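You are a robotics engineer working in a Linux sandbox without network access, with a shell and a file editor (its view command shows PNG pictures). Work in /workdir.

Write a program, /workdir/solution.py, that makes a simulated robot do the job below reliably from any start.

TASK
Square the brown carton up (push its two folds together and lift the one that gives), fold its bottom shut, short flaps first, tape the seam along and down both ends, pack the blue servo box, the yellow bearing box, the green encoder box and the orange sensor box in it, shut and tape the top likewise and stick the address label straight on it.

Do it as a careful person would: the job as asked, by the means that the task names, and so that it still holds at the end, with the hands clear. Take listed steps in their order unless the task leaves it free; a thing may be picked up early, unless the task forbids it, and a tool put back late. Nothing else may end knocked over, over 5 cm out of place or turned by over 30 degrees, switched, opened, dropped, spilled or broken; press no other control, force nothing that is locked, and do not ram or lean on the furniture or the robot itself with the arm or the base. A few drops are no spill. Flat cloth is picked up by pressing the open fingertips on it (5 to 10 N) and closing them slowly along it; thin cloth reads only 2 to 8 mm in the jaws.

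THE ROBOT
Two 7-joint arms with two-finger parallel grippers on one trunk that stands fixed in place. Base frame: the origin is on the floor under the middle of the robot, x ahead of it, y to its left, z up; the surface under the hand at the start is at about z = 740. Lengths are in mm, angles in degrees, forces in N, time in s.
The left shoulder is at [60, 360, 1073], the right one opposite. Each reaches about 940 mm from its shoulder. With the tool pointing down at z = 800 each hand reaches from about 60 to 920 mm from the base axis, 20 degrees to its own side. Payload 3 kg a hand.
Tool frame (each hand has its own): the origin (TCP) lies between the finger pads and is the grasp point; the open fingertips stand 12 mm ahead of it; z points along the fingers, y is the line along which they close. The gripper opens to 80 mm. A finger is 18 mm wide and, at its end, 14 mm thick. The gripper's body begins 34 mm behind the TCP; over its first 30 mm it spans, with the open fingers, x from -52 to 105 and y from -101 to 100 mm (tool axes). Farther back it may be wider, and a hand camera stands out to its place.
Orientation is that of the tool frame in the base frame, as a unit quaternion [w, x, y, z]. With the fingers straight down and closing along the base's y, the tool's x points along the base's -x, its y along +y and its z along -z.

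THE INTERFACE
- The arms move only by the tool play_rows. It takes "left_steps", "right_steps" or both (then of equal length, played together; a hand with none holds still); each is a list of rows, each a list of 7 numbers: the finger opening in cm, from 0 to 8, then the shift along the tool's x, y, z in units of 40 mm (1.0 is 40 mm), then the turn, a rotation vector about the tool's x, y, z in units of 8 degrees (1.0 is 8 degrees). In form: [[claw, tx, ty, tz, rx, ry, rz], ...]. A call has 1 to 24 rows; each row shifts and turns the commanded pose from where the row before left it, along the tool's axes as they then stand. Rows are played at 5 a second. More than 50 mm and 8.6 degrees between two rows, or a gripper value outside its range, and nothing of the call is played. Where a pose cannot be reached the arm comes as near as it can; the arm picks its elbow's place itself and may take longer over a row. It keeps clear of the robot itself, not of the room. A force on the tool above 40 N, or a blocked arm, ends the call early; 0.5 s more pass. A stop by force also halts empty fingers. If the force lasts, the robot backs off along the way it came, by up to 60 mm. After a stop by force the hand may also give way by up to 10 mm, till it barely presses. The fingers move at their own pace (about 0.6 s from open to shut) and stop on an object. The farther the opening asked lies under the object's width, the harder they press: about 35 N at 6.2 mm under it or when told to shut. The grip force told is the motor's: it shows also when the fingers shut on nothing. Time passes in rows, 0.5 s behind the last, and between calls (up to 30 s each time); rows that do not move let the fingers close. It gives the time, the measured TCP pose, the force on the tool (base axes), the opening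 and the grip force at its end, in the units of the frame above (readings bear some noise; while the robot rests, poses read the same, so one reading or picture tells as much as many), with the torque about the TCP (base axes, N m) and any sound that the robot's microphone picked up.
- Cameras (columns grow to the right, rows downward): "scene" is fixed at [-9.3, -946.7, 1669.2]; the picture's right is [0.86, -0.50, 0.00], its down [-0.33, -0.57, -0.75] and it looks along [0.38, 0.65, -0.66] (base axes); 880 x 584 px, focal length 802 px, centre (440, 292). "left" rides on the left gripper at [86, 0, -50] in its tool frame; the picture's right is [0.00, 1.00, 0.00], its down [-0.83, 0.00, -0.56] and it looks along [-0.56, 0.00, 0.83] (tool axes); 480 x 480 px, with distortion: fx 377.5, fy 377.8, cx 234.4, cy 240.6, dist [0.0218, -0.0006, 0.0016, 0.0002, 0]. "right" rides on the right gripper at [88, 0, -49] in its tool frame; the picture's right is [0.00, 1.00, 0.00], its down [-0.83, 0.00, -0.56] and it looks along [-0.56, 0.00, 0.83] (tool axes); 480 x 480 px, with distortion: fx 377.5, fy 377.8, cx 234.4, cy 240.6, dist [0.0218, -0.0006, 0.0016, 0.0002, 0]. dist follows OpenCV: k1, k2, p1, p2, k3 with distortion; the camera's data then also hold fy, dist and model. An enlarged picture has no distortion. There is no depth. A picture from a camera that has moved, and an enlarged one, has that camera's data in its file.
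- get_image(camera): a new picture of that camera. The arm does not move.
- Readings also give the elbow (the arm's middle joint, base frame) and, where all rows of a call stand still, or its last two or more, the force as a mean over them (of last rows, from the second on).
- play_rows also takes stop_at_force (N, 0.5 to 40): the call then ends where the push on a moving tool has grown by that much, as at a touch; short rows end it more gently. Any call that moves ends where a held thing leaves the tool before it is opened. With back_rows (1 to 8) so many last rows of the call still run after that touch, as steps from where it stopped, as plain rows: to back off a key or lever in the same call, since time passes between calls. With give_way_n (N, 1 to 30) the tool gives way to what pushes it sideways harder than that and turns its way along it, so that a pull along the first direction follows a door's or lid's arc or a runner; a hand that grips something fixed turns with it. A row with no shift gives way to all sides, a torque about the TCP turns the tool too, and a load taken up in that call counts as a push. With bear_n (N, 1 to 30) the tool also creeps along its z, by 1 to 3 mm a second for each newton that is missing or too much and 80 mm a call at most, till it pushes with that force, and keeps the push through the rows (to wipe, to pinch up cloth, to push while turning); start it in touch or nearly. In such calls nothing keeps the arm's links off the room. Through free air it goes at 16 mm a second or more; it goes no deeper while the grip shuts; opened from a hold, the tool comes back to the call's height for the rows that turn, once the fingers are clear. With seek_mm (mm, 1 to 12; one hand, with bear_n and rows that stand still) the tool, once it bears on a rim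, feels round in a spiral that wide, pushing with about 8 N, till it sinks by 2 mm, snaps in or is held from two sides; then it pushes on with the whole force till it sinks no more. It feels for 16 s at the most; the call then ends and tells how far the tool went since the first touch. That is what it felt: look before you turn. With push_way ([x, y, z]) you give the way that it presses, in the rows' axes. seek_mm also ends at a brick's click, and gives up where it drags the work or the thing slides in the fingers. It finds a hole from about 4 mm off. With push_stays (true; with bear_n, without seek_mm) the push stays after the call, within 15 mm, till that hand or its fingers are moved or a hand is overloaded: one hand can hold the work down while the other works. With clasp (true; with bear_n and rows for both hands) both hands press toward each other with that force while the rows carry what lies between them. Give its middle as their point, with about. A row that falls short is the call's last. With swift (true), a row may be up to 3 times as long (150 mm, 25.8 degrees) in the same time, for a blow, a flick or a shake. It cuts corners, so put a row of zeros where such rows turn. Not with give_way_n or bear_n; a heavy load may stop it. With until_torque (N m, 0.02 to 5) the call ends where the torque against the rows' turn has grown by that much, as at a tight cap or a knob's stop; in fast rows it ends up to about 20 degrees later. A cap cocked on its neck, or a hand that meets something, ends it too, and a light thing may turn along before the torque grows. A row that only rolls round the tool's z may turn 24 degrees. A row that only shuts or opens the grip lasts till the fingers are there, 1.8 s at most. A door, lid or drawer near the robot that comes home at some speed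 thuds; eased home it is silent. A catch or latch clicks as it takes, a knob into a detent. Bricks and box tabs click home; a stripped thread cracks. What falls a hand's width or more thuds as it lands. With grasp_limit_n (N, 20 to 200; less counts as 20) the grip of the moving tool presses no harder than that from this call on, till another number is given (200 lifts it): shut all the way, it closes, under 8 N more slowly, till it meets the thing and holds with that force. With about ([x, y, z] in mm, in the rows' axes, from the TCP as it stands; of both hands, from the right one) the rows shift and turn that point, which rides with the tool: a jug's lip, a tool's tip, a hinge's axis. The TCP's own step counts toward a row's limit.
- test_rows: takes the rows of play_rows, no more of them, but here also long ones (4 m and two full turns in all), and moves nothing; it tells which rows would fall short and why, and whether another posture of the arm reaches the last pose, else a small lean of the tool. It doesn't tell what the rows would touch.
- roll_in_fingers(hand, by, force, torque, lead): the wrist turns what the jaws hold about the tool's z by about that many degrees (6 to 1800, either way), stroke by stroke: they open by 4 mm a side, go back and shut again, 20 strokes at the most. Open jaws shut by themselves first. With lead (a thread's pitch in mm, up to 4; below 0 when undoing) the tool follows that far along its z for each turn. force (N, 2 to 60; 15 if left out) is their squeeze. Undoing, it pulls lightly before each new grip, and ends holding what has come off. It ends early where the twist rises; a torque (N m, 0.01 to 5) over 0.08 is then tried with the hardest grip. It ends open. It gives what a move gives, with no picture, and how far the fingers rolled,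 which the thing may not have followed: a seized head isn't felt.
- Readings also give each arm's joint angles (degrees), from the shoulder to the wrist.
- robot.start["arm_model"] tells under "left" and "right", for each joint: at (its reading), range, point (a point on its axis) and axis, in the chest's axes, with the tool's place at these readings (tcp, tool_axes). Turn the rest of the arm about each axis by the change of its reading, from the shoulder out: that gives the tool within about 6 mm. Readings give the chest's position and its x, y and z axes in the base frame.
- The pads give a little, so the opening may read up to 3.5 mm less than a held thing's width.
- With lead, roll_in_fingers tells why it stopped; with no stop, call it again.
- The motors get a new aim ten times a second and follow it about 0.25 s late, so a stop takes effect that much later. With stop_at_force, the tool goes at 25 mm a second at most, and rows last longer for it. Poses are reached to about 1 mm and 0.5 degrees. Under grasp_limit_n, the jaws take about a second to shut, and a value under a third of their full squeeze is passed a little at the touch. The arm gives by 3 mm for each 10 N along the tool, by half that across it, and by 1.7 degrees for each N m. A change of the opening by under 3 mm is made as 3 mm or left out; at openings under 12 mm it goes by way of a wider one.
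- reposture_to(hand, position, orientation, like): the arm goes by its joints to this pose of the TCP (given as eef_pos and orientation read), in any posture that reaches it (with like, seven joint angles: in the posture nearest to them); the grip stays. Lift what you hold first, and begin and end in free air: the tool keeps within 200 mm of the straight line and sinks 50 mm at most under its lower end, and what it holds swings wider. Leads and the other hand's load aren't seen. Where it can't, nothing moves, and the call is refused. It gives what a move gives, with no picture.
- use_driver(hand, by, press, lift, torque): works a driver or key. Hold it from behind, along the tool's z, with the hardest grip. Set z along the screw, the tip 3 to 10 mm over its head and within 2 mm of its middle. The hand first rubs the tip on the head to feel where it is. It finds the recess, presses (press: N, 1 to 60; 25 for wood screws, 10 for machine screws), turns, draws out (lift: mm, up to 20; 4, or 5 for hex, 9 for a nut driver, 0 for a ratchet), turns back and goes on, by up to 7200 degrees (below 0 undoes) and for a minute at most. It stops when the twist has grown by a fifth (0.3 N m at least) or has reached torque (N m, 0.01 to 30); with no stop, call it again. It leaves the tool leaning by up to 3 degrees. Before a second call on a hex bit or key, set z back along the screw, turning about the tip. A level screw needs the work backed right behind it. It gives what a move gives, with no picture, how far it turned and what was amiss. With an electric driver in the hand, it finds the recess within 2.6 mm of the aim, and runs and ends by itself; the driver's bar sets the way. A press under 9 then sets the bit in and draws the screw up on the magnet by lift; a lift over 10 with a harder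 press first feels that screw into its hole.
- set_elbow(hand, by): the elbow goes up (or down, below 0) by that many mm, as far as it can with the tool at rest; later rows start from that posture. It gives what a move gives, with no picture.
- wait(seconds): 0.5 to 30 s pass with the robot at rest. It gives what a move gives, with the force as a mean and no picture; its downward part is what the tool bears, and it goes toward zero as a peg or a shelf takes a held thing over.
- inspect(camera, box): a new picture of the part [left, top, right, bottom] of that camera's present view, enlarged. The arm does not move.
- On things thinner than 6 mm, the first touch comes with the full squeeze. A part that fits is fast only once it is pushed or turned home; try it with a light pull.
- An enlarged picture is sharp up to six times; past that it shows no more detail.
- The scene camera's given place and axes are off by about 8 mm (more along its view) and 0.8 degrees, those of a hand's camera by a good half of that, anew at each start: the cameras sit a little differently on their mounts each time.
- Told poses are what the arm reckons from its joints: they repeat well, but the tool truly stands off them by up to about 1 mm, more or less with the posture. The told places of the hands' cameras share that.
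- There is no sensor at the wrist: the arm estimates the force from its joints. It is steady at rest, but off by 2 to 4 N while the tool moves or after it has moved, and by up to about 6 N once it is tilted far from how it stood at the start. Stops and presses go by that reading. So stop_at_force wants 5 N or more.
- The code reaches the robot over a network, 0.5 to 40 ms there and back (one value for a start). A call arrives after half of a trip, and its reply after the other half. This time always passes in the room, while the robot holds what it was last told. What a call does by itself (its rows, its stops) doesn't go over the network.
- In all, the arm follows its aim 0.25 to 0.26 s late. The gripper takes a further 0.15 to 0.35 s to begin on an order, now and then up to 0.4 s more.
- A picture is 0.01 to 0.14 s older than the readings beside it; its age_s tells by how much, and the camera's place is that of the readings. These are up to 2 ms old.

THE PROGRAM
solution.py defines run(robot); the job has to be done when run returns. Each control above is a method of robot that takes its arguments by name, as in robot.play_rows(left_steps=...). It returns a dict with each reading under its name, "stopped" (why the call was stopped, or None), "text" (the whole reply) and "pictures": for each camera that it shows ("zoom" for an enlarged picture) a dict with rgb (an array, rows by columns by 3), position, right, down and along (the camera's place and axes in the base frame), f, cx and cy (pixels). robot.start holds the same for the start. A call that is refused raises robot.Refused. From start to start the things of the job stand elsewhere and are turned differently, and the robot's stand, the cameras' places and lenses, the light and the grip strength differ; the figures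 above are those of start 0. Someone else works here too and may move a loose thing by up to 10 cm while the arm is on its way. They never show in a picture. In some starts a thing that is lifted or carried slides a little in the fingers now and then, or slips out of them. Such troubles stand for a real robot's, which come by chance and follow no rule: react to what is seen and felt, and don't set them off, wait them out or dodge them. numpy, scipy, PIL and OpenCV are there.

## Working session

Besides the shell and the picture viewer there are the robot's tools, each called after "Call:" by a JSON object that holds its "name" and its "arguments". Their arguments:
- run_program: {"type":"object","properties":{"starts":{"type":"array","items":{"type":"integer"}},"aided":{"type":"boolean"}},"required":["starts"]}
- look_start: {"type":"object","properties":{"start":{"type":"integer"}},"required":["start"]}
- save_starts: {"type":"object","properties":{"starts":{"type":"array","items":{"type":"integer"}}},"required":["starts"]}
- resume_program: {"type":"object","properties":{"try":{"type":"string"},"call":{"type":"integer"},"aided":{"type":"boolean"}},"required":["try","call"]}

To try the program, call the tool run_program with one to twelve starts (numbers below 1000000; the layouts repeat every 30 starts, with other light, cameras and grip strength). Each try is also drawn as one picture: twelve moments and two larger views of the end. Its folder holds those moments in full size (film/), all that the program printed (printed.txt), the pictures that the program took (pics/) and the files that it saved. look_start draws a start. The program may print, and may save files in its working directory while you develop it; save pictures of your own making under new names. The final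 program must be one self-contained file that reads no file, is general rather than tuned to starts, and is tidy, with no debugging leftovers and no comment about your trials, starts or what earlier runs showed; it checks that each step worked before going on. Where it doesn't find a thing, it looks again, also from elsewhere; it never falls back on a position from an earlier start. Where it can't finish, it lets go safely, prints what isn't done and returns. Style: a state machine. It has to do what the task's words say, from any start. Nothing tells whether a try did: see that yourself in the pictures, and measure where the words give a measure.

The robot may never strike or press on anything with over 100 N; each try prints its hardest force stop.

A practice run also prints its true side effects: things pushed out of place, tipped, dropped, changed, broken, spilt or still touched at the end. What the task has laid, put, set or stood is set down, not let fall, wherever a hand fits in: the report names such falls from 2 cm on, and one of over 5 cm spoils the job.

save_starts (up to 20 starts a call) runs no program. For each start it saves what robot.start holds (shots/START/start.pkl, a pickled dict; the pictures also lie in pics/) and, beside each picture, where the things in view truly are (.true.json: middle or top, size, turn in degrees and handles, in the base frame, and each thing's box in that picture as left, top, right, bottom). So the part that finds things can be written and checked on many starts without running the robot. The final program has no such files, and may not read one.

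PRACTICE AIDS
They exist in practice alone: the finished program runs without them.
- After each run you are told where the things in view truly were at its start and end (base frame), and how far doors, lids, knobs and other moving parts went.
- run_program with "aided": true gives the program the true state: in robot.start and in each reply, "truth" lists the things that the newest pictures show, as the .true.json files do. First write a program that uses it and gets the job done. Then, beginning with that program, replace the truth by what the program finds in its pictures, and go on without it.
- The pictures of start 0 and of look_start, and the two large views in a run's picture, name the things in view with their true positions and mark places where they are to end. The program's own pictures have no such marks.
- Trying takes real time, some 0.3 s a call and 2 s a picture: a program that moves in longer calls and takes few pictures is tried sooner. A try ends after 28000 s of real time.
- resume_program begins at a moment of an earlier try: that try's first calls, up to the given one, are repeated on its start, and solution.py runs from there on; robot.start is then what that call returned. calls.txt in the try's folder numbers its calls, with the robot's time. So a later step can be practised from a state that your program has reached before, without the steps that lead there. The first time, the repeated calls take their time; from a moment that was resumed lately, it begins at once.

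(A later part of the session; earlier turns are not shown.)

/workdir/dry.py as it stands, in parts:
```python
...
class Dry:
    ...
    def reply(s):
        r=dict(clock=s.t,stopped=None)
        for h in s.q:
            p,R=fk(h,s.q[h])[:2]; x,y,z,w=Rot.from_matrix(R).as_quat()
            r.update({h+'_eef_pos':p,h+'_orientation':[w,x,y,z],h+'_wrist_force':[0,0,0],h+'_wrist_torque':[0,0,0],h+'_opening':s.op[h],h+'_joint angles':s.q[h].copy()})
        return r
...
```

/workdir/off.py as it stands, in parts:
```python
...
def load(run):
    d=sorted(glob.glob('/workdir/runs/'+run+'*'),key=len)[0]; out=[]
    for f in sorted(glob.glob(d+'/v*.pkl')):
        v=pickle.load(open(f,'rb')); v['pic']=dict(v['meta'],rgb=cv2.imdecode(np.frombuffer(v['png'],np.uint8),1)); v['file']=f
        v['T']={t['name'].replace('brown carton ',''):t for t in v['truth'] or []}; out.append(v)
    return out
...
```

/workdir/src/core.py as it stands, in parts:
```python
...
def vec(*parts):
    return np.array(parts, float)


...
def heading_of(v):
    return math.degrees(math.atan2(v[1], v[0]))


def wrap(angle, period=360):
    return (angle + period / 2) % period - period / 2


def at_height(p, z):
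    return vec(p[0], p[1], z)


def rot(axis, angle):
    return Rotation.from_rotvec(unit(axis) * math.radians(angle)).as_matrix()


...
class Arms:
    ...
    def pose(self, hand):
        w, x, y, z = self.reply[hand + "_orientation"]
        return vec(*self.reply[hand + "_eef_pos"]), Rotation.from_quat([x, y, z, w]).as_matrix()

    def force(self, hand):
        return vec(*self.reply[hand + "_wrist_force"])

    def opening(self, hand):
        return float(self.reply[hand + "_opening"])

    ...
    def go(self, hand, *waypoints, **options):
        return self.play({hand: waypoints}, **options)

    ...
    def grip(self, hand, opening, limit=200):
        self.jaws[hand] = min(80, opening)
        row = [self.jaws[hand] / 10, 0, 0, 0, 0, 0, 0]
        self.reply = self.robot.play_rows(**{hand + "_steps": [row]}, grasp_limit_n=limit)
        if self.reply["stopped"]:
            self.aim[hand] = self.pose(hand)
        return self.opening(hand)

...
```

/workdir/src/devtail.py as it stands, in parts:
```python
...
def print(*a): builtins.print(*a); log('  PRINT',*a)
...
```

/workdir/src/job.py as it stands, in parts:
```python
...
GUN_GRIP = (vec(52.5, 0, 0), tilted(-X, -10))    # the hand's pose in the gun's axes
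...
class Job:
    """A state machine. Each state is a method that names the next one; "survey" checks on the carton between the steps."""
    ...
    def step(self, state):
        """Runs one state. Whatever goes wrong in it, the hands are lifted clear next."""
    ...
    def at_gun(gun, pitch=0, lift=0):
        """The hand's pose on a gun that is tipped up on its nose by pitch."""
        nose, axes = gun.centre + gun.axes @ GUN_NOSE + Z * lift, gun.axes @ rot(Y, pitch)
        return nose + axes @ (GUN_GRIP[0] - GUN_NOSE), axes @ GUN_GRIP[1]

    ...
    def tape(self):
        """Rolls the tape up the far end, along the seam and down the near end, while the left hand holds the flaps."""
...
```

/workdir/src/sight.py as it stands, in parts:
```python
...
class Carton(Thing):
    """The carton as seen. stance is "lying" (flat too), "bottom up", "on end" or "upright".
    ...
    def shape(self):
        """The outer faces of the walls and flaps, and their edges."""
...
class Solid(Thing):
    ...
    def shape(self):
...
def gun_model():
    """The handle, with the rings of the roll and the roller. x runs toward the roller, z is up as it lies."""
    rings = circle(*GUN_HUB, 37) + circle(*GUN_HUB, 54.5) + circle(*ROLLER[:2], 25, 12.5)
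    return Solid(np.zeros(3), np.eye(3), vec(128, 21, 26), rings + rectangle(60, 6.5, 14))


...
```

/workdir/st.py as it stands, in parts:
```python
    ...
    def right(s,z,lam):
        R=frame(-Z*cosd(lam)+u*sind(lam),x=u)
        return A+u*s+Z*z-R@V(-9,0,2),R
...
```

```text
truly, parts that move: brown carton back top flap turns from 90 (shut) to 0 (open) degrees: -0 at the start, -93.9 to 90.4 on the way, 90.2 at the end; brown carton front top flap turns from 90 (shut) to 0 (open) degrees: 0 at the start, -94 to 90.5 on the way, 90.4 at the end; brown carton back wall turns from 90 (shut) to 0 (open) degrees: 178 at the start, 45 to 178 on the way, 90.6 at the end; brown carton left top flap turns from 90 (shut) to 0 (open) degrees: 0 at the start, 0 to 159.4 on the way, 94.7 at the end; brown carton left wall turns from 90 (shut) to 0 (open) degrees: 2 at the start, 2 to 135 on the way, 89.4 at the end; brown carton right top flap turns from 90 (shut) to 0 (open) degrees: -0 at the start, -0 to 153.6 on the way, 91.9 at the end; brown carton right wall turns from 90 (shut) to 0 (open) degrees: 2 at the start, 2 to 135 on the way, 89.4 at the end; brown carton right bottom flap turns from 90 (shut) to 0 (open) degrees: -0 at the start, -0 to 153.7 on the way, 89.7 at the end
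take_label: the label is still on its feeder
The carton is packed, taped and labelled.
```

```bash
cd /workdir; awk '{printf "%s:%s:%s ",$1,$2,substr($4,1,4)} END{print ""}' runs/095_start144/calls.txt | cut -c1700-6200; ls runs/095_start144/pics | grep png | sort -n | tr '\n' ' '
```

```text
125:282.9:repo 126:285.8:repo 127:288.3:play 128:291.2:repo 129:292.2:play 130:292.2:get_ 131:292.2:get_ 132:298.5:repo 133:299.4:play 134:299.4:get_ 135:303.8:repo 136:304.7:play 137:304.8:get_ 138:310.6:repo 139:311.5:play 140:311.5:get_ 141:315.9:repo 142:316.8:play 143:316.9:get_ 144:322.0:repo 145:323.5:play 146:323.6:get_ 147:326.0:play 148:328.2:play 149:329.3:play 150:332.2:play 151:334.8:play 152:337.0:play 153:338.7:repo 154:342.8:repo 155:343.9:play 156:346.4:play 157:348.1:play 158:349.9:play 159:351.2:play 160:353.5:play 161:356.9:play 162:358.0:play 163:361.3:play 164:363.1:play 165:366.4:play 166:368.3:repo 167:373.6:play 168:375.0:play 169:380.1:play 170:382.6:play 171:384.1:play 172:385.1:play 173:386.6:play 174:392.0:play 175:397.4:play 176:398.3:play 177:402.6:play 178:403.7:play 179:407.1:play 180:409.1:wait 181:410.2:play 182:413.2:repo 183:415.5:play 184:419.5:play 185:420.6:play 186:423.6:play 187:425.6:wait 188:426.8:play 189:427.5:repo 190:429.9:play 191:433.6:play 192:434.7:play 193:438.0:play 194:440.0:wait 195:441.2:play 196:441.9:repo 197:444.2:play 198:448.3:play 199:449.4:play 200:452.7:play 201:454.8:wait 202:455.7:play 203:456.4:repo 204:458.8:play 205:462.7:play 206:463.8:play 207:467.1:play 208:469.1:wait 209:469.8:play 210:470.6:repo 211:472.9:play 212:476.7:play 213:477.8:play 214:481.0:play 215:483.0:wait 216:483.7:play 217:484.5:repo 218:486.8:play 219:490.5:play 220:491.7:play 221:495.0:play 222:497.0:wait 223:497.7:play 224:498.5:repo 225:500.8:play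 226:504.9:play 227:505.5:play 228:507.6:wait 229:508.3:play 230:509.1:repo 231:510.2:play 232:512.4:play 233:515.2:repo 234:518.1:repo 235:520.7:play 236:523.6:repo 237:524.5:play 238:524.5:get_ 239:524.6:get_ 240:533.2:repo 241:534.1:play 242:536.1:repo 243:537.0:play 244:537.1:get_ 245:537.1:get_ 246:560.4:repo 247:561.3:play 248:561.3:get_ 249:564.1:repo 250:565.0:play 251:565.0:get_ 252:567.4:play 253:569.1:play 254:574.5:play 255:577.0:play 256:579.1:play 257:581.0:repo 258:582.3:play 259:583.8:repo 260:584.9:play 261:584.9:get_ 262:585.0:get_ 263:593.6:repo 264:594.5:play 265:594.6:get_ 266:596.4:repo 267:597.3:play 268:597.3:get_ 269:599.7:play 270:601.4:play 271:603.9:play 272:606.1:play 273:607.9:repo 274:609.0:play 275:610.6:repo 276:612.0:play 277:612.0:get_ 278:612.0:get_ 279:619.1:repo 280:620.0:play 281:620.1:get_ 282:621.9:repo 283:622.8:play 284:622.8:get_ 285:625.2:play 286:626.9:play 287:629.4:play 288:631.6:play 289:633.4:repo 290:634.8:play 291:636.2:repo 292:637.5:play 293:637.5:get_ 294:637.6:get_ 295:644.8:repo 296:645.8:play 297:645.8:get_ 298:647.6:repo 299:648.5:play 300:648.5:get_ 301:651.0:play 302:652.8:play 303:655.3:play 304:657.4:play 305:659.3:repo 306:660.5:play 307:661.9:repo 308:663.3:play 309:663.3:get_ 310:663.3:get_ 311:670.0:repo 312:671.0:play 313:671.0:get_ 314:672.8:repo 315:673.8:play 316:673.8:get_ 317:676.3:play 318:678.0:play 319:680.5:play 320:682.7:play 321:684.5:repo 322:685.7:play 323:687.9:repo 324:690.0:play 325:690.0:get_ 326:690.0:get_ 327:697.5:repo 328:698.4:play 329:700.0:repo 330:700.9:play 331:700.9:get_ 332:701.0:get_ 333:726.7:repo 334:727.7:play 335:727.7:get_ 336:729.4:repo 337:730.3:play 338:730.4:get_ 339:732.9:play 340:734.6:play 341:737.1:play 342:739.2:play 343:741.1:repo 344:742.5:play 345:744.7:repo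 346:746.7:play 347:746.8:get_ 348:746.8:get_ 349:754.9:repo 350:755.8:play 351:757.4:repo 352:758.3:play 353:758.4:get_ 354:758.4:get_ 355:784.1:repo 356:785.0:play 357:785.0:get_ 358:786.7:repo 359:787.6:play 360:787.7:get_ 361:790.2:play 362:791.9:play 363:794.4:play 364:796.6:play 365:798.4:repo 366:799.8:play 367:801.2:repo 368:802.5:play 369:802.6:get_ 370:802.6:get_ 371:809.8:repo 372:810.7:play 373:810.7:get_ 374:812.5:repo 375:813.4:play 376:813.5:get_ 377:816.0:play 378:817.7:play 379:820.2:play 380:822.4:play 381:824.4:repo 382:825.5:play 383:826.9:repo 384:828.3:play 385:828.3:get_ 386:828.3:get_ 387:834.2:repo 388:835.1:play 389:835.1:get_ 390:837.0:repo 391:837.9:play 392:837.9:get_ 393:840.4:play 394:842.1:play 395:844.7:play 396:846.8:play 397:848.7:repo 398:850.0:play 399:852.2:repo 400:854.3:play 401:854.3:get_ 402:854.4:get_ 403:861.0:repo 404:862.0:play 405:862.0:get_ 406:863.9:repo 407:864.8:play 408:864.9:get_ 409:867.4:play 410:869.1:play 411:871.6:play 412:873.8:play 413:875.6:repo 414:876.9:play 415:878.4:repo 416:879.7:play 417:879.7:get_ 418:879.8:get_ 419:888.0:repo 420:888.9:play 421:889.0:get_ 422:890.8:repo 423:891.7:play 424:891.7:get_ 4
000_left.png 000_right.png 000_scene.png 005_left.png 007_left.png 010_left.png 012_left.png 016_right.png 019_right.png 021_right.png 024_right.png 031_left.png 032_right.png 045_left.png 046_right.png 071_left.png 072_right.png 091_left.png 092_right.png 105_left.png 106_right.png 119_left.png 120_right.png 133_left.png 134_right.png 138_right.png 141_right.png 144_right.png 161_left.png 162_right.png 166_right.png 169_right.png 172_right.png 176_right.png 179_right.png 280_left.png 281_right.png 286_left.png 287_right.png 291_left.png 294_right.png 304_left.png 305_right.png 309_left.png 312_right.png 321_left.png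 322_right.png 325_left.png 328_right.png 338_left.png 339_right.png 342_left.png 345_right.png 355_left.png 356_right.png 359_left.png 362_right.png 371_left.png 372_right.png 378_left.png 379_right.png 382_left.png 385_right.png 395_left.png 396_right.png 401_left.png 402_right.png 406_left.png 409_right.png 418_left.png 419_right.png 422_left.png 425_right.png 435_left.png 436_right.png 439_left.png 442_right.png 451_left.png 452_right.png 455_left.png 458_right.png 468_left.png 469_right.png 472_left.png 475_right.png 484_left.png 485_right.png 489_left.png 492_right.png 501_left.png 502_right.png 
```

View /workdir/runs/095_start144/film.png

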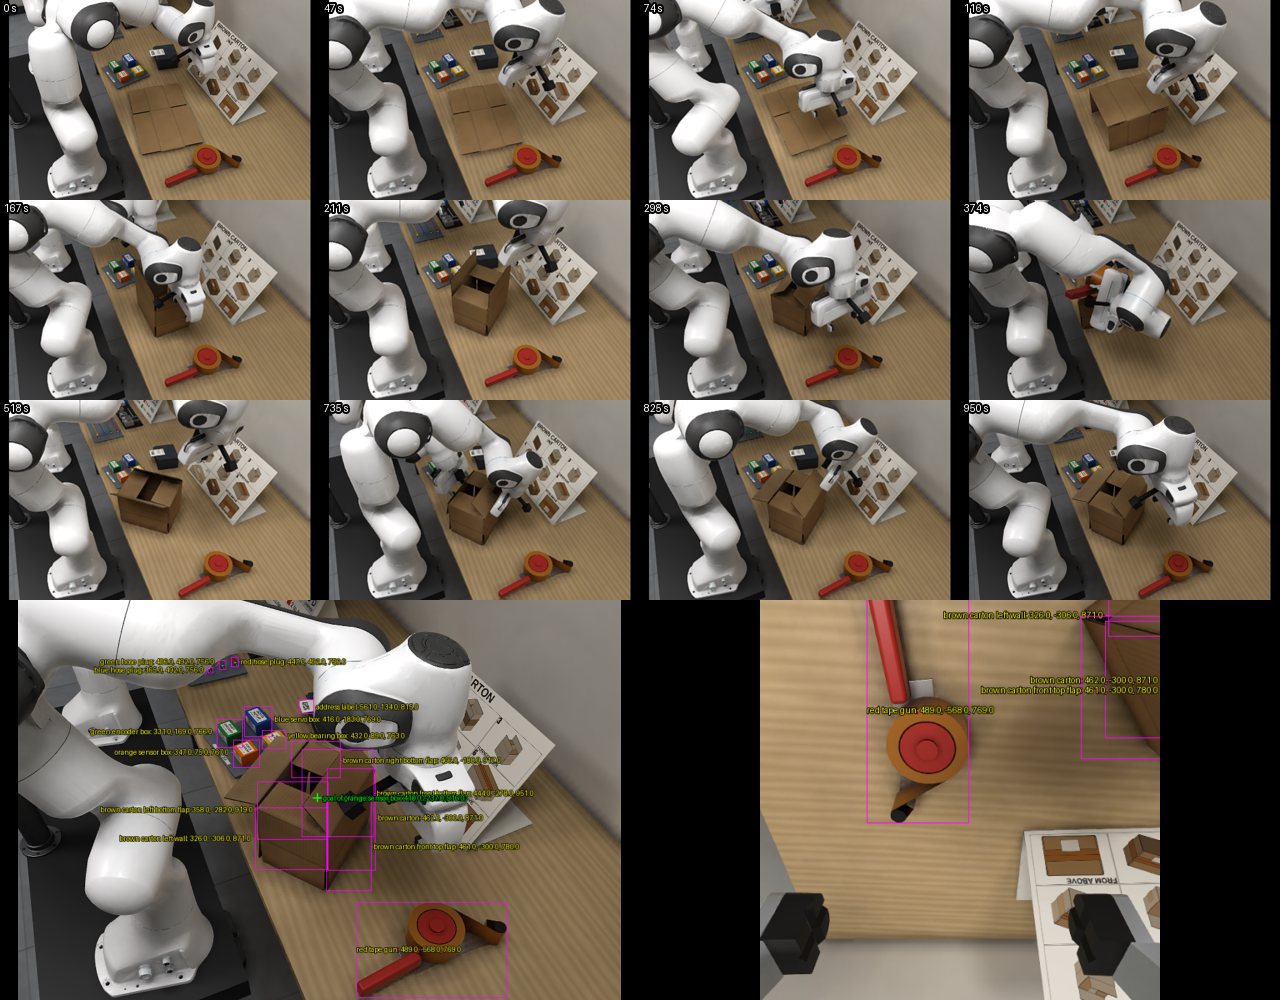

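```bash
cd /workdir && python3 - <<'E'
import cv2,numpy as np
fs=['runs/095_start144/pics/%s.png'%n for n in ('144_right','179_right','176_right','286_left','287_right','291_left','294_right','304_left')]
ims=[cv2.resize(cv2.imread(f),(380,380),interpolation=cv2.INTER_AREA) for f in fs]
for i,f in zip(ims,fs): cv2.putText(i,f[-13:-4],(4,20),0,.6,(0,255,255),2)
cv2.imwrite('m.png',np.vstack([np.hstack(ims[:4]),np.hstack(ims[4:])]))
import json
for n in('144_right','179_right'): print(json.load(open('runs/095_start144/pics/%s.json'%n))['position'])
E
sed -n 116,124p runs/095_start144/calls.txt | tr '\n' ';'; ls runs/095_start144/film
```

```text
[333.7, -539.0, 853.7]
[337.4, -541.1, 853.7]
116 267.0 s play_rows;117 269.1 s play_rows;118 270.3 s play_rows;119 271.6 s play_rows;120 273.6 s wait;121 274.4 s play_rows;122 277.3 s reposture_to;123 278.4 s play_rows;124 281.7 s play_rows;00_0s.png
01_47s.png
02_74s.png
03_116s.png
04_167s.png
05_211s.png
06_298s.png
07_374s.png
08_518s.png
09_735s.png
10_825s.png
11_950s.png
```

View /workdir/m.png

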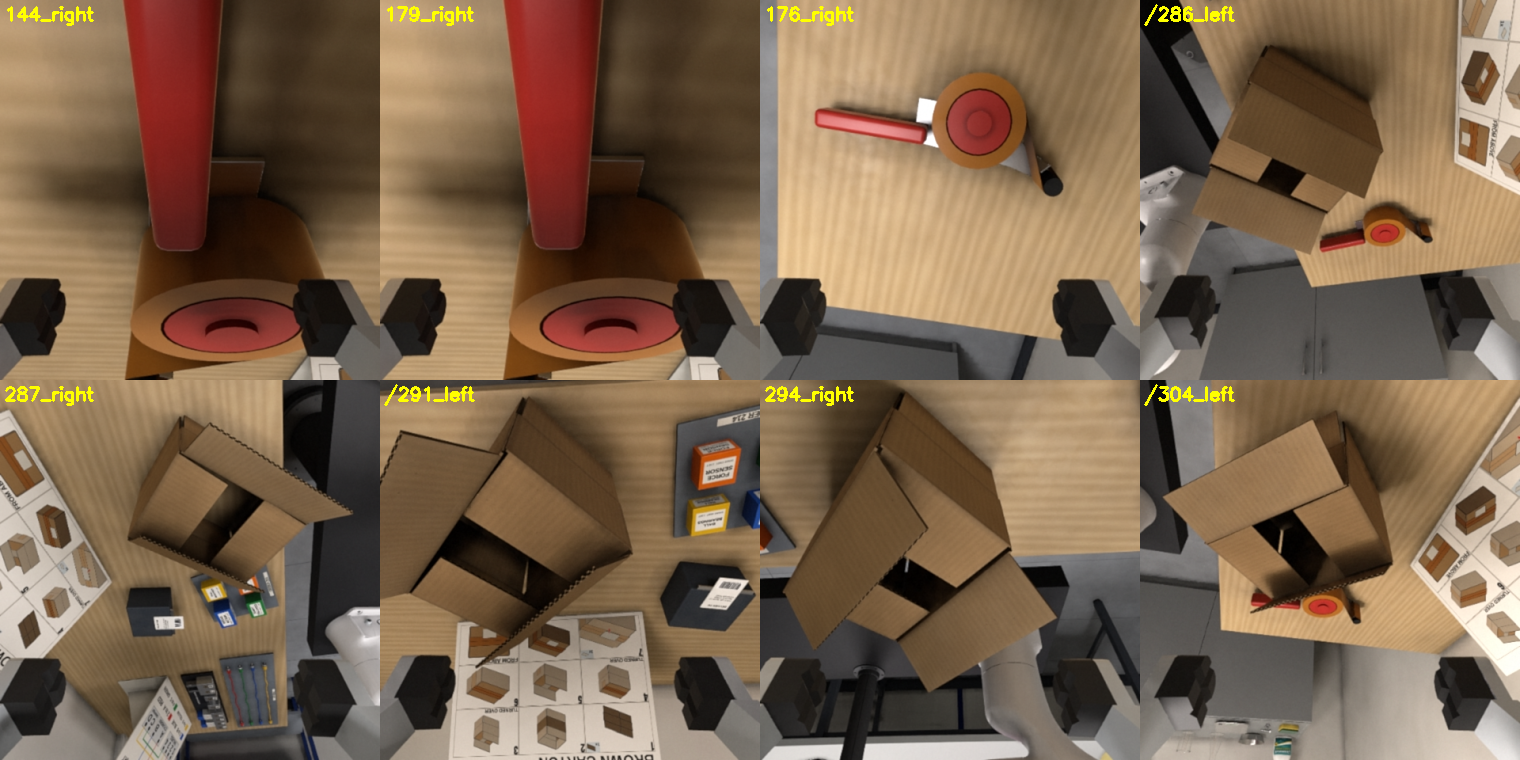

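```bash
cd /workdir && cat > exp_gun.py <<'E'

def run(robot):
    import pickle
    job=Job(robot); arms=job.arms; arms.jaws['right']=0
    t={x['name']:x for x in robot.get_image(camera='scene')['truth']}
    c=t['brown carton inside top']; print(c, t.get('red tape gun'))
    job.carton=Carton('bottom up',*c['centre'][:2],wrap(c['yaw']-40,180)+40,90,(88,88,50,50))
    ims=[]; n=[0]
    def snap():
        rep=robot.get_image(camera='right'); pic=rep['pictures']['right']; p,r=arms.pose('right'); n[0]+=1
        g=[x for x in rep['truth'] if x['name']=='red tape gun']
        pickle.dump(dict(pic=pic,pose=(p,r)),open('g%02d.pkl'%n[0],'wb'))
        print(n[0],'%.1f'%arms.reply['clock'],'op',arms.opening('right'),'F',arms.force('right'),np.round(r.T@(vec(*g[0]['centre'])-p),1) if g else None)
        im=cv2.resize(np.ascontiguousarray(pic['rgb'][...,::-1]),(300,300),interpolation=cv2.INTER_AREA); cv2.putText(im,str(n[0]),(4,20),0,.7,(0,255,255),2); ims.append(im)
    _play=arms.play
    def play(paths,*a,**k):
        try: return _play(paths,*a,**k)
        finally:
            if 'right' in paths: snap()
    arms.play=play
    snap(); job.holding='gun'; job.step('tape')
    while len(ims)%5: ims.append(ims[0]*0)
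    cv2.imwrite('side.png',np.vstack([np.hstack(ims[i:i+5]) for i in range(0,len(ims),5)]))
E
cat src/core.py src/sight.py src/job.py exp_gun.py > solution.py; python3 -m py_compile solution.py
```

```text
(no output)
```

Call:
{"name": "resume_program", "arguments": {"try": "095_start144", "call": 151, "aided": true}}

```text
start 144: the program crashed; ended at 335 s after 1 calls; force stops 0; side effects: sp gun is still touched; picture: runs/096_start144/film.png
truly, at the start (base frame, mm): blue servo box middle [416.0, 183.0, 769.0], turned -80.0 degrees; brown carton inside top [406.0, -133.0, 823.0], turned -100.0 degrees; yellow bearing box middle [432.0, 89.0, 763.0], turned -80.0 degrees; green encoder box middle [331.0, 169.0, 766.0], turned -80.0 degrees; orange sensor box middle [347.0, 75.0, 767.0], turned -80.0 degrees; address label middle [561.0, 134.0, 815.0], turned -101.0 degrees; brown carton front top flap middle [540.0, -156.0, 742.0], turned to 0.0 degrees (shut 90.0, open 0.0); brown carton left top flap middle [541.0, -125.0, 748.0], turned to 0.0 degrees (shut 90.0, open 0.0); brown carton back top flap middle [514.0, -313.0, 751.0], turned to 0.0 degrees (shut 90.0, open 0.0); carton leaflet middle [794.0, -182.0, 873.0], turned -88.0 degrees; brown carton right top flap middle [505.0, -342.0, 745.0], turned to -0.0 degrees (shut 90.0, open 0.0); brown carton left wall middle [455.0, -111.0, 748.0], turned to 2.0 degrees (shut 90.0, open 0.0); brown carton back wall middle [424.0, -298.0, 751.0], turned to 178.0 degrees (shut 90.0, open 0.0); brown carton right wall middle [419.0, -328.0, 745.0], turned to 2.0 degrees (shut 90.0, open 0.0); label feeder middle [605.0, 125.0, 777.0], turned -101.0 degrees; brown carton left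 bottom flap middle [369.0, -96.0, 748.0], turned to 0.0 degrees (shut 90.0, open 0.0)
truly, at the end (base frame, mm): brown carton middle [389.0, -135.0, 871.0], turned -141.0 degrees; green encoder box middle [331.0, 169.0, 766.0], turned -80.0 degrees; orange sensor box middle [347.0, 75.0, 767.0], turned -80.0 degrees; address label middle [561.0, 134.0, 815.0], turned -101.0 degrees; red tape gun middle [564.0, -522.0, 1070.0], turned 1.0 degrees; brown carton front bottom flap middle [408.0, -159.0, 948.0], turned to 51.3 degrees (shut 90.0, open 0.0); brown carton left bottom flap middle [494.0, -154.0, 918.0], turned to 89.8 degrees (shut 90.0, open 0.0); brown carton back bottom flap middle [469.0, -239.0, 947.0], turned to 51.6 degrees (shut 90.0, open 0.0); brown carton right bottom flap middle [384.0, -245.0, 917.0], turned to 91.9 degrees (shut 90.0, open 0.0); brown carton left wall middle [526.0, -129.0, 871.0], turned to 88.8 degrees (shut 90.0, open 0.0); brown carton back wall middle [489.0, -264.0, 871.0], turned to 91.2 degrees (shut 90.0, open 0.0); brown carton right wall middle [352.0, -270.0, 871.0], turned to 88.8 degrees (shut 90.0, open 0.0); brown carton front top flap middle [389.0, -135.0, 780.0], turned to 0.9 degrees (shut 90.0, open 0.0); brown carton back top flap middle [488.0, -264.0, 780.0], turned to 0.6 degrees (shut 90.0, open 0.0)
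truly, parts that move: brown carton front top flap turns from 90 (shut) to 0 (open) degrees: 0 at the start, 0 to 1.3 on the way, 0.9 at the end; brown carton left top flap turns from 90 (shut) to 0 (open) degrees: 0 at the start, 0 to 0 on the way, -0 at the end; brown carton back top flap turns from 90 (shut) to 0 (open) degrees: 0 at the start, -0.2 to 1 on the way, 0.6 at the end; brown carton right top flap turns from 90 (shut) to 0 (open) degrees: -0 at the start, -0 to -0 on the way, 0 at the end; brown carton left wall turns from 90 (shut) to 0 (open) degrees: 2 at the start, 2 to 135 on the way, 88.8 at the end; brown carton back wall turns from 90 (shut) to 0 (open) degrees: 178 at the start, 45 to 178 on the way, 91.2 at the end; brown carton right wall turns from 90 (shut) to 0 (open) degrees: 2 at the start, 2 to 135 on the way, 88.8 at the end; brown carton left bottom flap turns from 90 (shut) to 0 (open) degrees: 0 at the start, 0 to 150.2 on the way, 89.8 at the end
Traceback (most recent call last):
  File "solution.py", line 1494, in run
    c=t['brown carton inside top']; print(c, t.get('red tape gun'))
      ~^^^^^^^^^^^^^^^^^^^^^^^^^^^
KeyError: 'brown carton inside top'
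```

View /workdir/runs/096_start144/side.png

```text
The path /workdir/runs/096_start144/side.png does not exist. Please provide a valid path.
```

```bash
cd /workdir && python3 - <<'E'
s=open('exp_gun.py').read()
a=s.index("    t={x"); b=s.index("    ims=[]")
s=s[:a]+"    job.carton=Carton('bottom up',439,-199.5,39,90,(88,88,50,50))\n"+s[b:]
open('exp_gun.py','w').write(s)
E
cat src/core.py src/sight.py src/job.py exp_gun.py > solution.py; python3 -m py_compile solution.py
```

```text
(no output)
```

Call:
{"name": "resume_program", "arguments": {"try": "095_start144", "call": 151, "aided": true}}

```text
start 144: the program ran to its end; ended at 398 s after 38 calls; force stops 0; side effects: none; picture: runs/097_start144/film.png
truly, at the start (base frame, mm): blue servo box middle [416.0, 183.0, 769.0], turned -80.0 degrees; brown carton inside top [406.0, -133.0, 823.0], turned -100.0 degrees; yellow bearing box middle [432.0, 89.0, 763.0], turned -80.0 degrees; green encoder box middle [331.0, 169.0, 766.0], turned -80.0 degrees; orange sensor box middle [347.0, 75.0, 767.0], turned -80.0 degrees; address label middle [561.0, 134.0, 815.0], turned -101.0 degrees; brown carton front top flap middle [540.0, -156.0, 742.0], turned to 0.0 degrees (shut 90.0, open 0.0); brown carton left top flap middle [541.0, -125.0, 748.0], turned to 0.0 degrees (shut 90.0, open 0.0); brown carton back top flap middle [514.0, -313.0, 751.0], turned to 0.0 degrees (shut 90.0, open 0.0); carton leaflet middle [794.0, -182.0, 873.0], turned -88.0 degrees; brown carton right top flap middle [505.0, -342.0, 745.0], turned to -0.0 degrees (shut 90.0, open 0.0); brown carton left wall middle [455.0, -111.0, 748.0], turned to 2.0 degrees (shut 90.0, open 0.0); brown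 carton back wall middle [424.0, -298.0, 751.0], turned to 178.0 degrees (shut 90.0, open 0.0); brown carton right wall middle [419.0, -328.0, 745.0], turned to 2.0 degrees (shut 90.0, open 0.0); label feeder middle [605.0, 125.0, 777.0], turned -101.0 degrees; brown carton left bottom flap middle [369.0, -96.0, 748.0], turned to 0.0 degrees (shut 90.0, open 0.0)
truly, at the end (base frame, mm): brown carton middle [453.0, -60.0, 871.0], turned -165.0 degrees; blue servo box middle [416.0, 183.0, 769.0], turned -80.0 degrees; brown carton inside top [474.0, -139.0, 916.0], turned -165.0 degrees; yellow bearing box middle [432.0, 89.0, 763.0], turned -80.0 degrees; green encoder box middle [331.0, 169.0, 766.0], turned -80.0 degrees; orange sensor box middle [347.0, 75.0, 767.0], turned -80.0 degrees; brown carton front bottom flap middle [461.0, -91.0, 946.0], turned to 53.3 degrees (shut 90.0, open 0.0); brown carton right bottom flap middle [402.0, -159.0, 917.0], turned to 91.8 degrees (shut 90.0, open 0.0); brown carton back bottom flap middle [480.0, -188.0, 947.0], turned to 53.2 degrees (shut 90.0, open 0.0); brown carton right wall middle [362.0, -168.0, 871.0], turned to 87.6 degrees (shut 90.0, open 0.0); brown carton left bottom flap middle [539.0, -120.0, 918.0], turned to 89.8 degrees (shut 90.0, open 0.0); brown carton back wall middle [488.0, -219.0, 871.0], turned to 92.4 degrees (shut 90.0, open 0.0); brown carton left wall middle [579.0, -111.0, 871.0], turned to 87.6 degrees (shut 90.0, open 0.0); brown carton right top flap middle [362.0, -168.0, 784.0], turned to 0.0 degrees (shut 90.0, open 0.0); brown carton front top flap middle [453.0, -61.0, 780.0], turned to 1.3 degrees (shut 90.0, open 0.0); brown carton back top flap middle [488.0, -219.0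, 780.0], turned to 1.0 degrees (shut 90.0, open 0.0)
truly, parts that move: brown carton front top flap turns from 90 (shut) to 0 (open) degrees: 0 at the start, 0 to 1.3 on the way, 1.3 at the end; brown carton left top flap turns from 90 (shut) to 0 (open) degrees: 0 at the start, 0 to 0 on the way, -0 at the end; brown carton back top flap turns from 90 (shut) to 0 (open) degrees: 0 at the start, 0 to 1.5 on the way, 1 at the end; brown carton right top flap turns from 90 (shut) to 0 (open) degrees: -0 at the start, -0 to -0 on the way, 0 at the end; brown carton left wall turns from 90 (shut) to 0 (open) degrees: 2 at the start, 2 to 88.9 on the way, 87.6 at the end; brown carton back wall turns from 90 (shut) to 0 (open) degrees: 178 at the start, 91.1 to 178 on the way, 92.4 at the end; brown carton right wall turns from 90 (shut) to 0 (open) degrees: 2 at the start, 2 to 88.9 on the way, 87.6 at the end; brown carton left bottom flap turns from 90 (shut) to 0 (open) degrees: 0 at the start, 0 to 90.3 on the way, 89.8 at the end
1 334.0 op 0.0 F [-1.8  1.5  4.2] [-127.6  156.7  244.8]
2 336.5 op 0.0 F [-2.7 -0.3  2.8] None
3 347.6 op 0.0 F [-1.5 -1.1  1.5] [-324.7 -301.1  -66.5]
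4 349.4 op 0.0 F [-0.7  1.   2.4] None
5 350.8 op 0.0 F [-1.9  2.   3.7] None
6 353.1 op 0.0 F [-2.   0.4  3.7] [-305.4 -268.9  -68.6]
7 356.5 op 0.0 F [-2.2  0.8  4.4] [-270.4 -277.5  -76.6]
8 366.1 op 0.0 F [-2.3  1.1  2.6] [-265.5 -228.   -76.1]
9 374.6 op 0.0 F [-1.2  1.   2.9] None
10 379.8 op 0.0 F [-4.6  1.3  4.4] None
11 382.4 op 0.0 F [-2.2  0.   4. ] None
12 383.9 op 0.0 F [-1.   0.3  2. ] None
13 398.0 op 0.0 F [-3.2 -0.1  2.3] None
```

View /workdir/runs/097_start144/side.png

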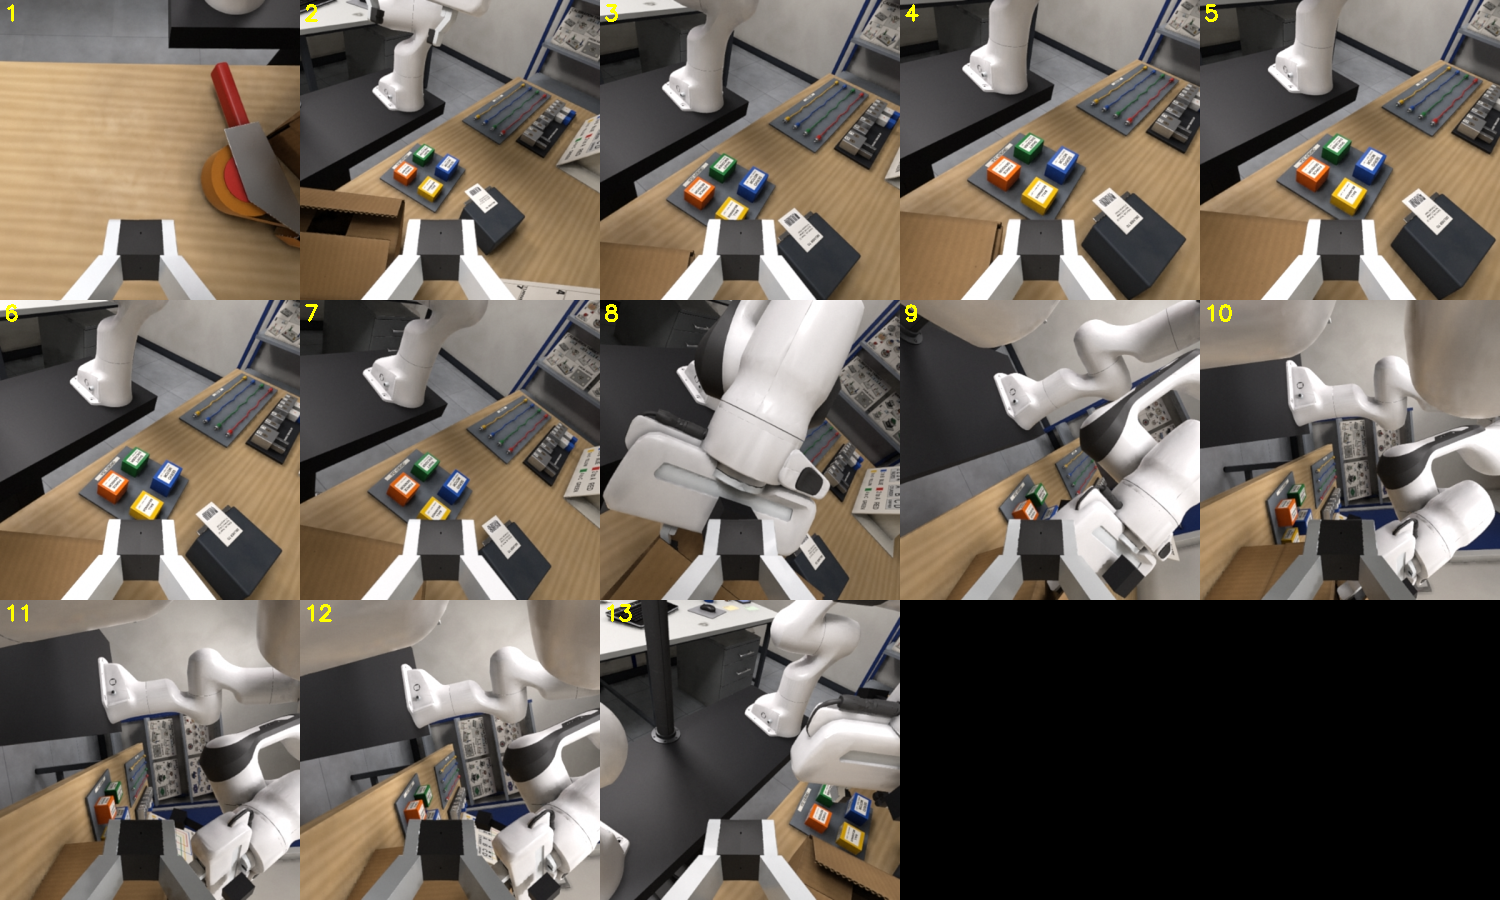

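```bash
cd /workdir && ls runs/095_start155/pics | grep right.png | sort -n | tail -13 | tr '\n' ' '; python3 - <<'E'
import cv2,numpy as np,glob
fs=sorted(glob.glob('runs/095_start155/pics/*right.png'),key=lambda f:int(f.split('/')[-1].split('_')[0]))[-14:]
a=cv2.imread('runs/095_start144/film/07_374s.png'); print(a.shape)
h,w=a.shape[:2]; a=cv2.resize(a[int(h*.15):int(h*.85),int(w*.25):int(w*.72)],(600,600))
ims=[cv2.resize(cv2.imread(fs[k]),(300,300),interpolation=cv2.INTER_AREA) for k in (1,2,9,10,11,13)]
cv2.imwrite('m.png',np.hstack([a,np.vstack([np.hstack(ims[:3]),np.hstack(ims[3:])])]))
E
```

```text
572_right.png 579_right.png 591_right.png 596_right.png 599_right.png 602_right.png 605_right.png 609_right.png 612_right.png 619_right.png 642_right.png 646_right.png 649_right.png (400, 640, 3)
```

View /workdir/m.png

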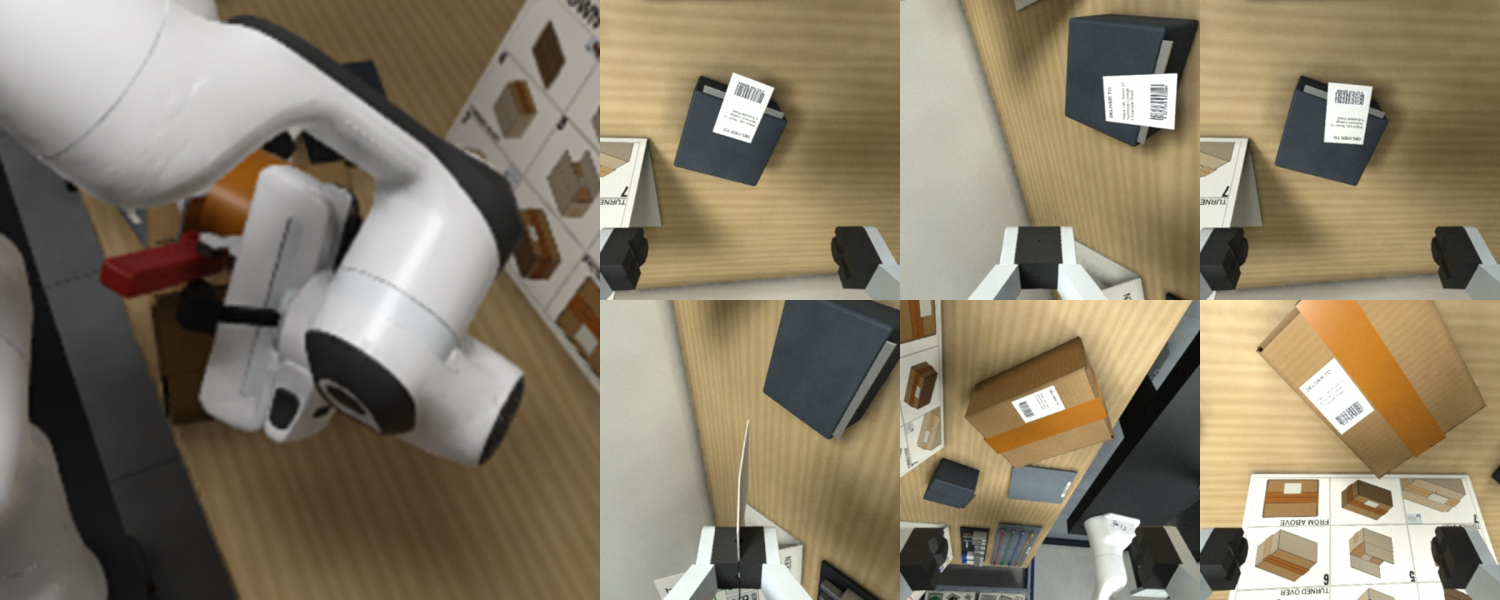

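```bash
cd /workdir && cat > exp_gun.py <<'E'

def run(robot):
    import pickle
    job=Job(robot); arms=job.arms; p,r=arms.aim['right']; axes=r@GUN_GRIP[1].T; axes=rot(Z,heading_of(axes[:,0]))
    gun=job.gun=job.gun_home=replace(gun_model(),centre=at_height(p-axes@GUN_GRIP[0],769),axes=axes); print(gun.centre,gun.heading)
    job.carton=Carton('bottom up',439,-199.5,39,90,(88,88,50,50))
    ims=[]; out=[]
    def snap(tag):
        pic=robot.get_image(camera='right')['pictures']['right']; out.append(dict(pic=pic,pose=arms.pose('right'),tag=tag,gun=(gun.centre,gun.axes)))
        print(tag,'op',arms.opening('right'))
        im=cv2.resize(np.ascontiguousarray(pic['rgb'][...,::-1]),(300,300),interpolation=cv2.INTER_AREA); cv2.putText(im,str(tag),(4,20),0,.6,(0,255,255),2); ims.append(im)
    for dx,dz,a in ((0,12,0),(-12,0,0),(0,6,8),(-8,8,-8),(-20,14,15),(0,0,0)):
        p,r=job.at_gun(gun); pose=(p+axes[:,0]*dx+Z*dz,rot(axes[:,1],a)@r)
        arms.go('right',(pose[0]+Z*30,pose[1],42)); arms.go('right',pose,step=8,rest=1); arms.grip('right',0); snap((dx,dz,a))
        if (dx,dz,a)!=(0,0,0): arms.grip('right',42)
    _play=arms.play
    def play(paths,*a,**k):
        try: return _play(paths,*a,**k)
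        finally:
            if 'right' in paths: snap(len(out))
    arms.play=play
    try:
        arms.go("right", *[job.at_gun(gun, pitch) for pitch in range(5, 61, 5)], step=20)
        arms.go("right", job.at_gun(gun, 60, 200), step=20)
        job.holding='gun'; job.tape()
    except Trouble as t: print(t)
    pickle.dump(out,open('held.pkl','wb'))
    ims=ims[:8]+ims[9::2]
    while len(ims)%5: ims.append(ims[0]*0)
    cv2.imwrite('side.png',np.vstack([np.hstack(ims[i:i+5]) for i in range(0,len(ims),5)]))
E
cat src/core.py src/sight.py src/job.py exp_gun.py > solution.py; python3 -m py_compile solution.py
```

```text
(no output)
```

Call:
{"name": "resume_program", "arguments": {"try": "095_start144", "call": 145}}

```text
start 144: the program ran to its end; ended at 424 s after 70 calls; force stops 0; side effects: sp gun is still touched; picture: runs/098_start144/film.png
truly, at the start (base frame, mm): blue servo box middle [416.0, 183.0, 769.0], turned -80.0 degrees; brown carton inside top [406.0, -133.0, 823.0], turned -100.0 degrees; yellow bearing box middle [432.0, 89.0, 763.0], turned -80.0 degrees; green encoder box middle [331.0, 169.0, 766.0], turned -80.0 degrees; orange sensor box middle [347.0, 75.0, 767.0], turned -80.0 degrees; address label middle [561.0, 134.0, 815.0], turned -101.0 degrees; brown carton front top flap middle [540.0, -156.0, 742.0], turned to 0.0 degrees (shut 90.0, open 0.0); brown carton left top flap middle [541.0, -125.0, 748.0], turned to 0.0 degrees (shut 90.0, open 0.0); brown carton back top flap middle [514.0, -313.0, 751.0], turned to 0.0 degrees (shut 90.0, open 0.0); carton leaflet middle [794.0, -182.0, 873.0], turned -88.0 degrees; brown carton right top flap middle [505.0, -342.0, 745.0], turned to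 -0.0 degrees (shut 90.0, open 0.0); brown carton left wall middle [455.0, -111.0, 748.0], turned to 2.0 degrees (shut 90.0, open 0.0); brown carton back wall middle [424.0, -298.0, 751.0], turned to 178.0 degrees (shut 90.0, open 0.0); brown carton right wall middle [419.0, -328.0, 745.0], turned to 2.0 degrees (shut 90.0, open 0.0); label feeder middle [605.0, 125.0, 777.0], turned -101.0 degrees; brown carton left bottom flap middle [369.0, -96.0, 748.0], turned to 0.0 degrees (shut 90.0, open 0.0)
truly, at the end (base frame, mm): brown carton middle [388.0, -134.0, 871.0], turned -140.0 degrees; blue servo box middle [416.0, 183.0, 769.0], turned -80.0 degrees; yellow bearing box middle [432.0, 89.0, 763.0], turned -80.0 degrees; green encoder box middle [331.0, 169.0, 766.0], turned -80.0 degrees; orange sensor box middle [347.0, 75.0, 767.0], turned -80.0 degrees; address label middle [561.0, 134.0, 815.0], turned -101.0 degrees; red tape gun middle [335.0, -284.0, 1152.0], turned 35.0 degrees; brown carton front bottom flap middle [414.0, -166.0, 922.0], turned to 90.3 degrees (shut 90.0, open 0.0); brown carton left bottom flap middle [493.0, -152.0, 918.0], turned to 90.5 degrees (shut 90.0, open 0.0); brown carton right bottom flap middle [385.0, -244.0, 917.0], turned to 91.9 degrees (shut 90.0, open 0.0); brown carton back bottom flap middle [464.0, -231.0, 922.0], turned to 90.3 degrees (shut 90.0, open 0.0); brown carton left wall middle [525.0, -127.0, 871.0], turned to 88.8 degrees (shut 90.0, open 0.0); brown carton right wall middle [353.0, -270.0, 871.0], turned to 88.8 degrees (shut 90.0, open 0.0); brown carton back wall middle [490.0, -262.0, 871.0], turned to 91.2 degrees (shut 90.0, open 0.0); brown carton right top flap middle [353.0, -270.0,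 784.0], turned to 0.0 degrees (shut 90.0, open 0.0); brown carton back top flap middle [490.0, -262.0, 780.0], turned to 0.8 degrees (shut 90.0, open 0.0)
truly, parts that move: brown carton front top flap turns from 90 (shut) to 0 (open) degrees: 0 at the start, 0 to 1.3 on the way, 0.9 at the end; brown carton left top flap turns from 90 (shut) to 0 (open) degrees: 0 at the start, 0 to 0 on the way, -0 at the end; brown carton back top flap turns from 90 (shut) to 0 (open) degrees: 0 at the start, -0.2 to 1.2 on the way, 0.8 at the end; brown carton right top flap turns from 90 (shut) to 0 (open) degrees: -0 at the start, -0 to -0 on the way, 0 at the end; brown carton left wall turns from 90 (shut) to 0 (open) degrees: 2 at the start, 2 to 135 on the way, 88.8 at the end; brown carton back wall turns from 90 (shut) to 0 (open) degrees: 178 at the start, 45 to 178 on the way, 91.2 at the end; brown carton right wall turns from 90 (shut) to 0 (open) degrees: 2 at the start, 2 to 135 on the way, 88.8 at the end; brown carton left bottom flap turns from 90 (shut) to 0 (open) degrees: 0 at the start, 0 to 150.2 on the way, 90.5 at the end
[ 378.20269923 -541.43236405  769.        ] 0.5810044987726951
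(0, 12, 0) op 21.8
(-12, 0, 0) op 21.8
(0, 6, 8) op 21.8
(-8, 8, -8) op 21.8
(-20, 14, 15) op 21.8
(0, 0, 0) op 21.8
6 op 21.8
7 op 21.8
8 op 21.8
9 op 21.8
10 op 21.8
11 op 22.1
12 op 22.3
13 op 21.8
14 op 22.1
15 op 22.1
16 op 21.8
17 op 22.1
18 op 22.1
19 op 21.8
```

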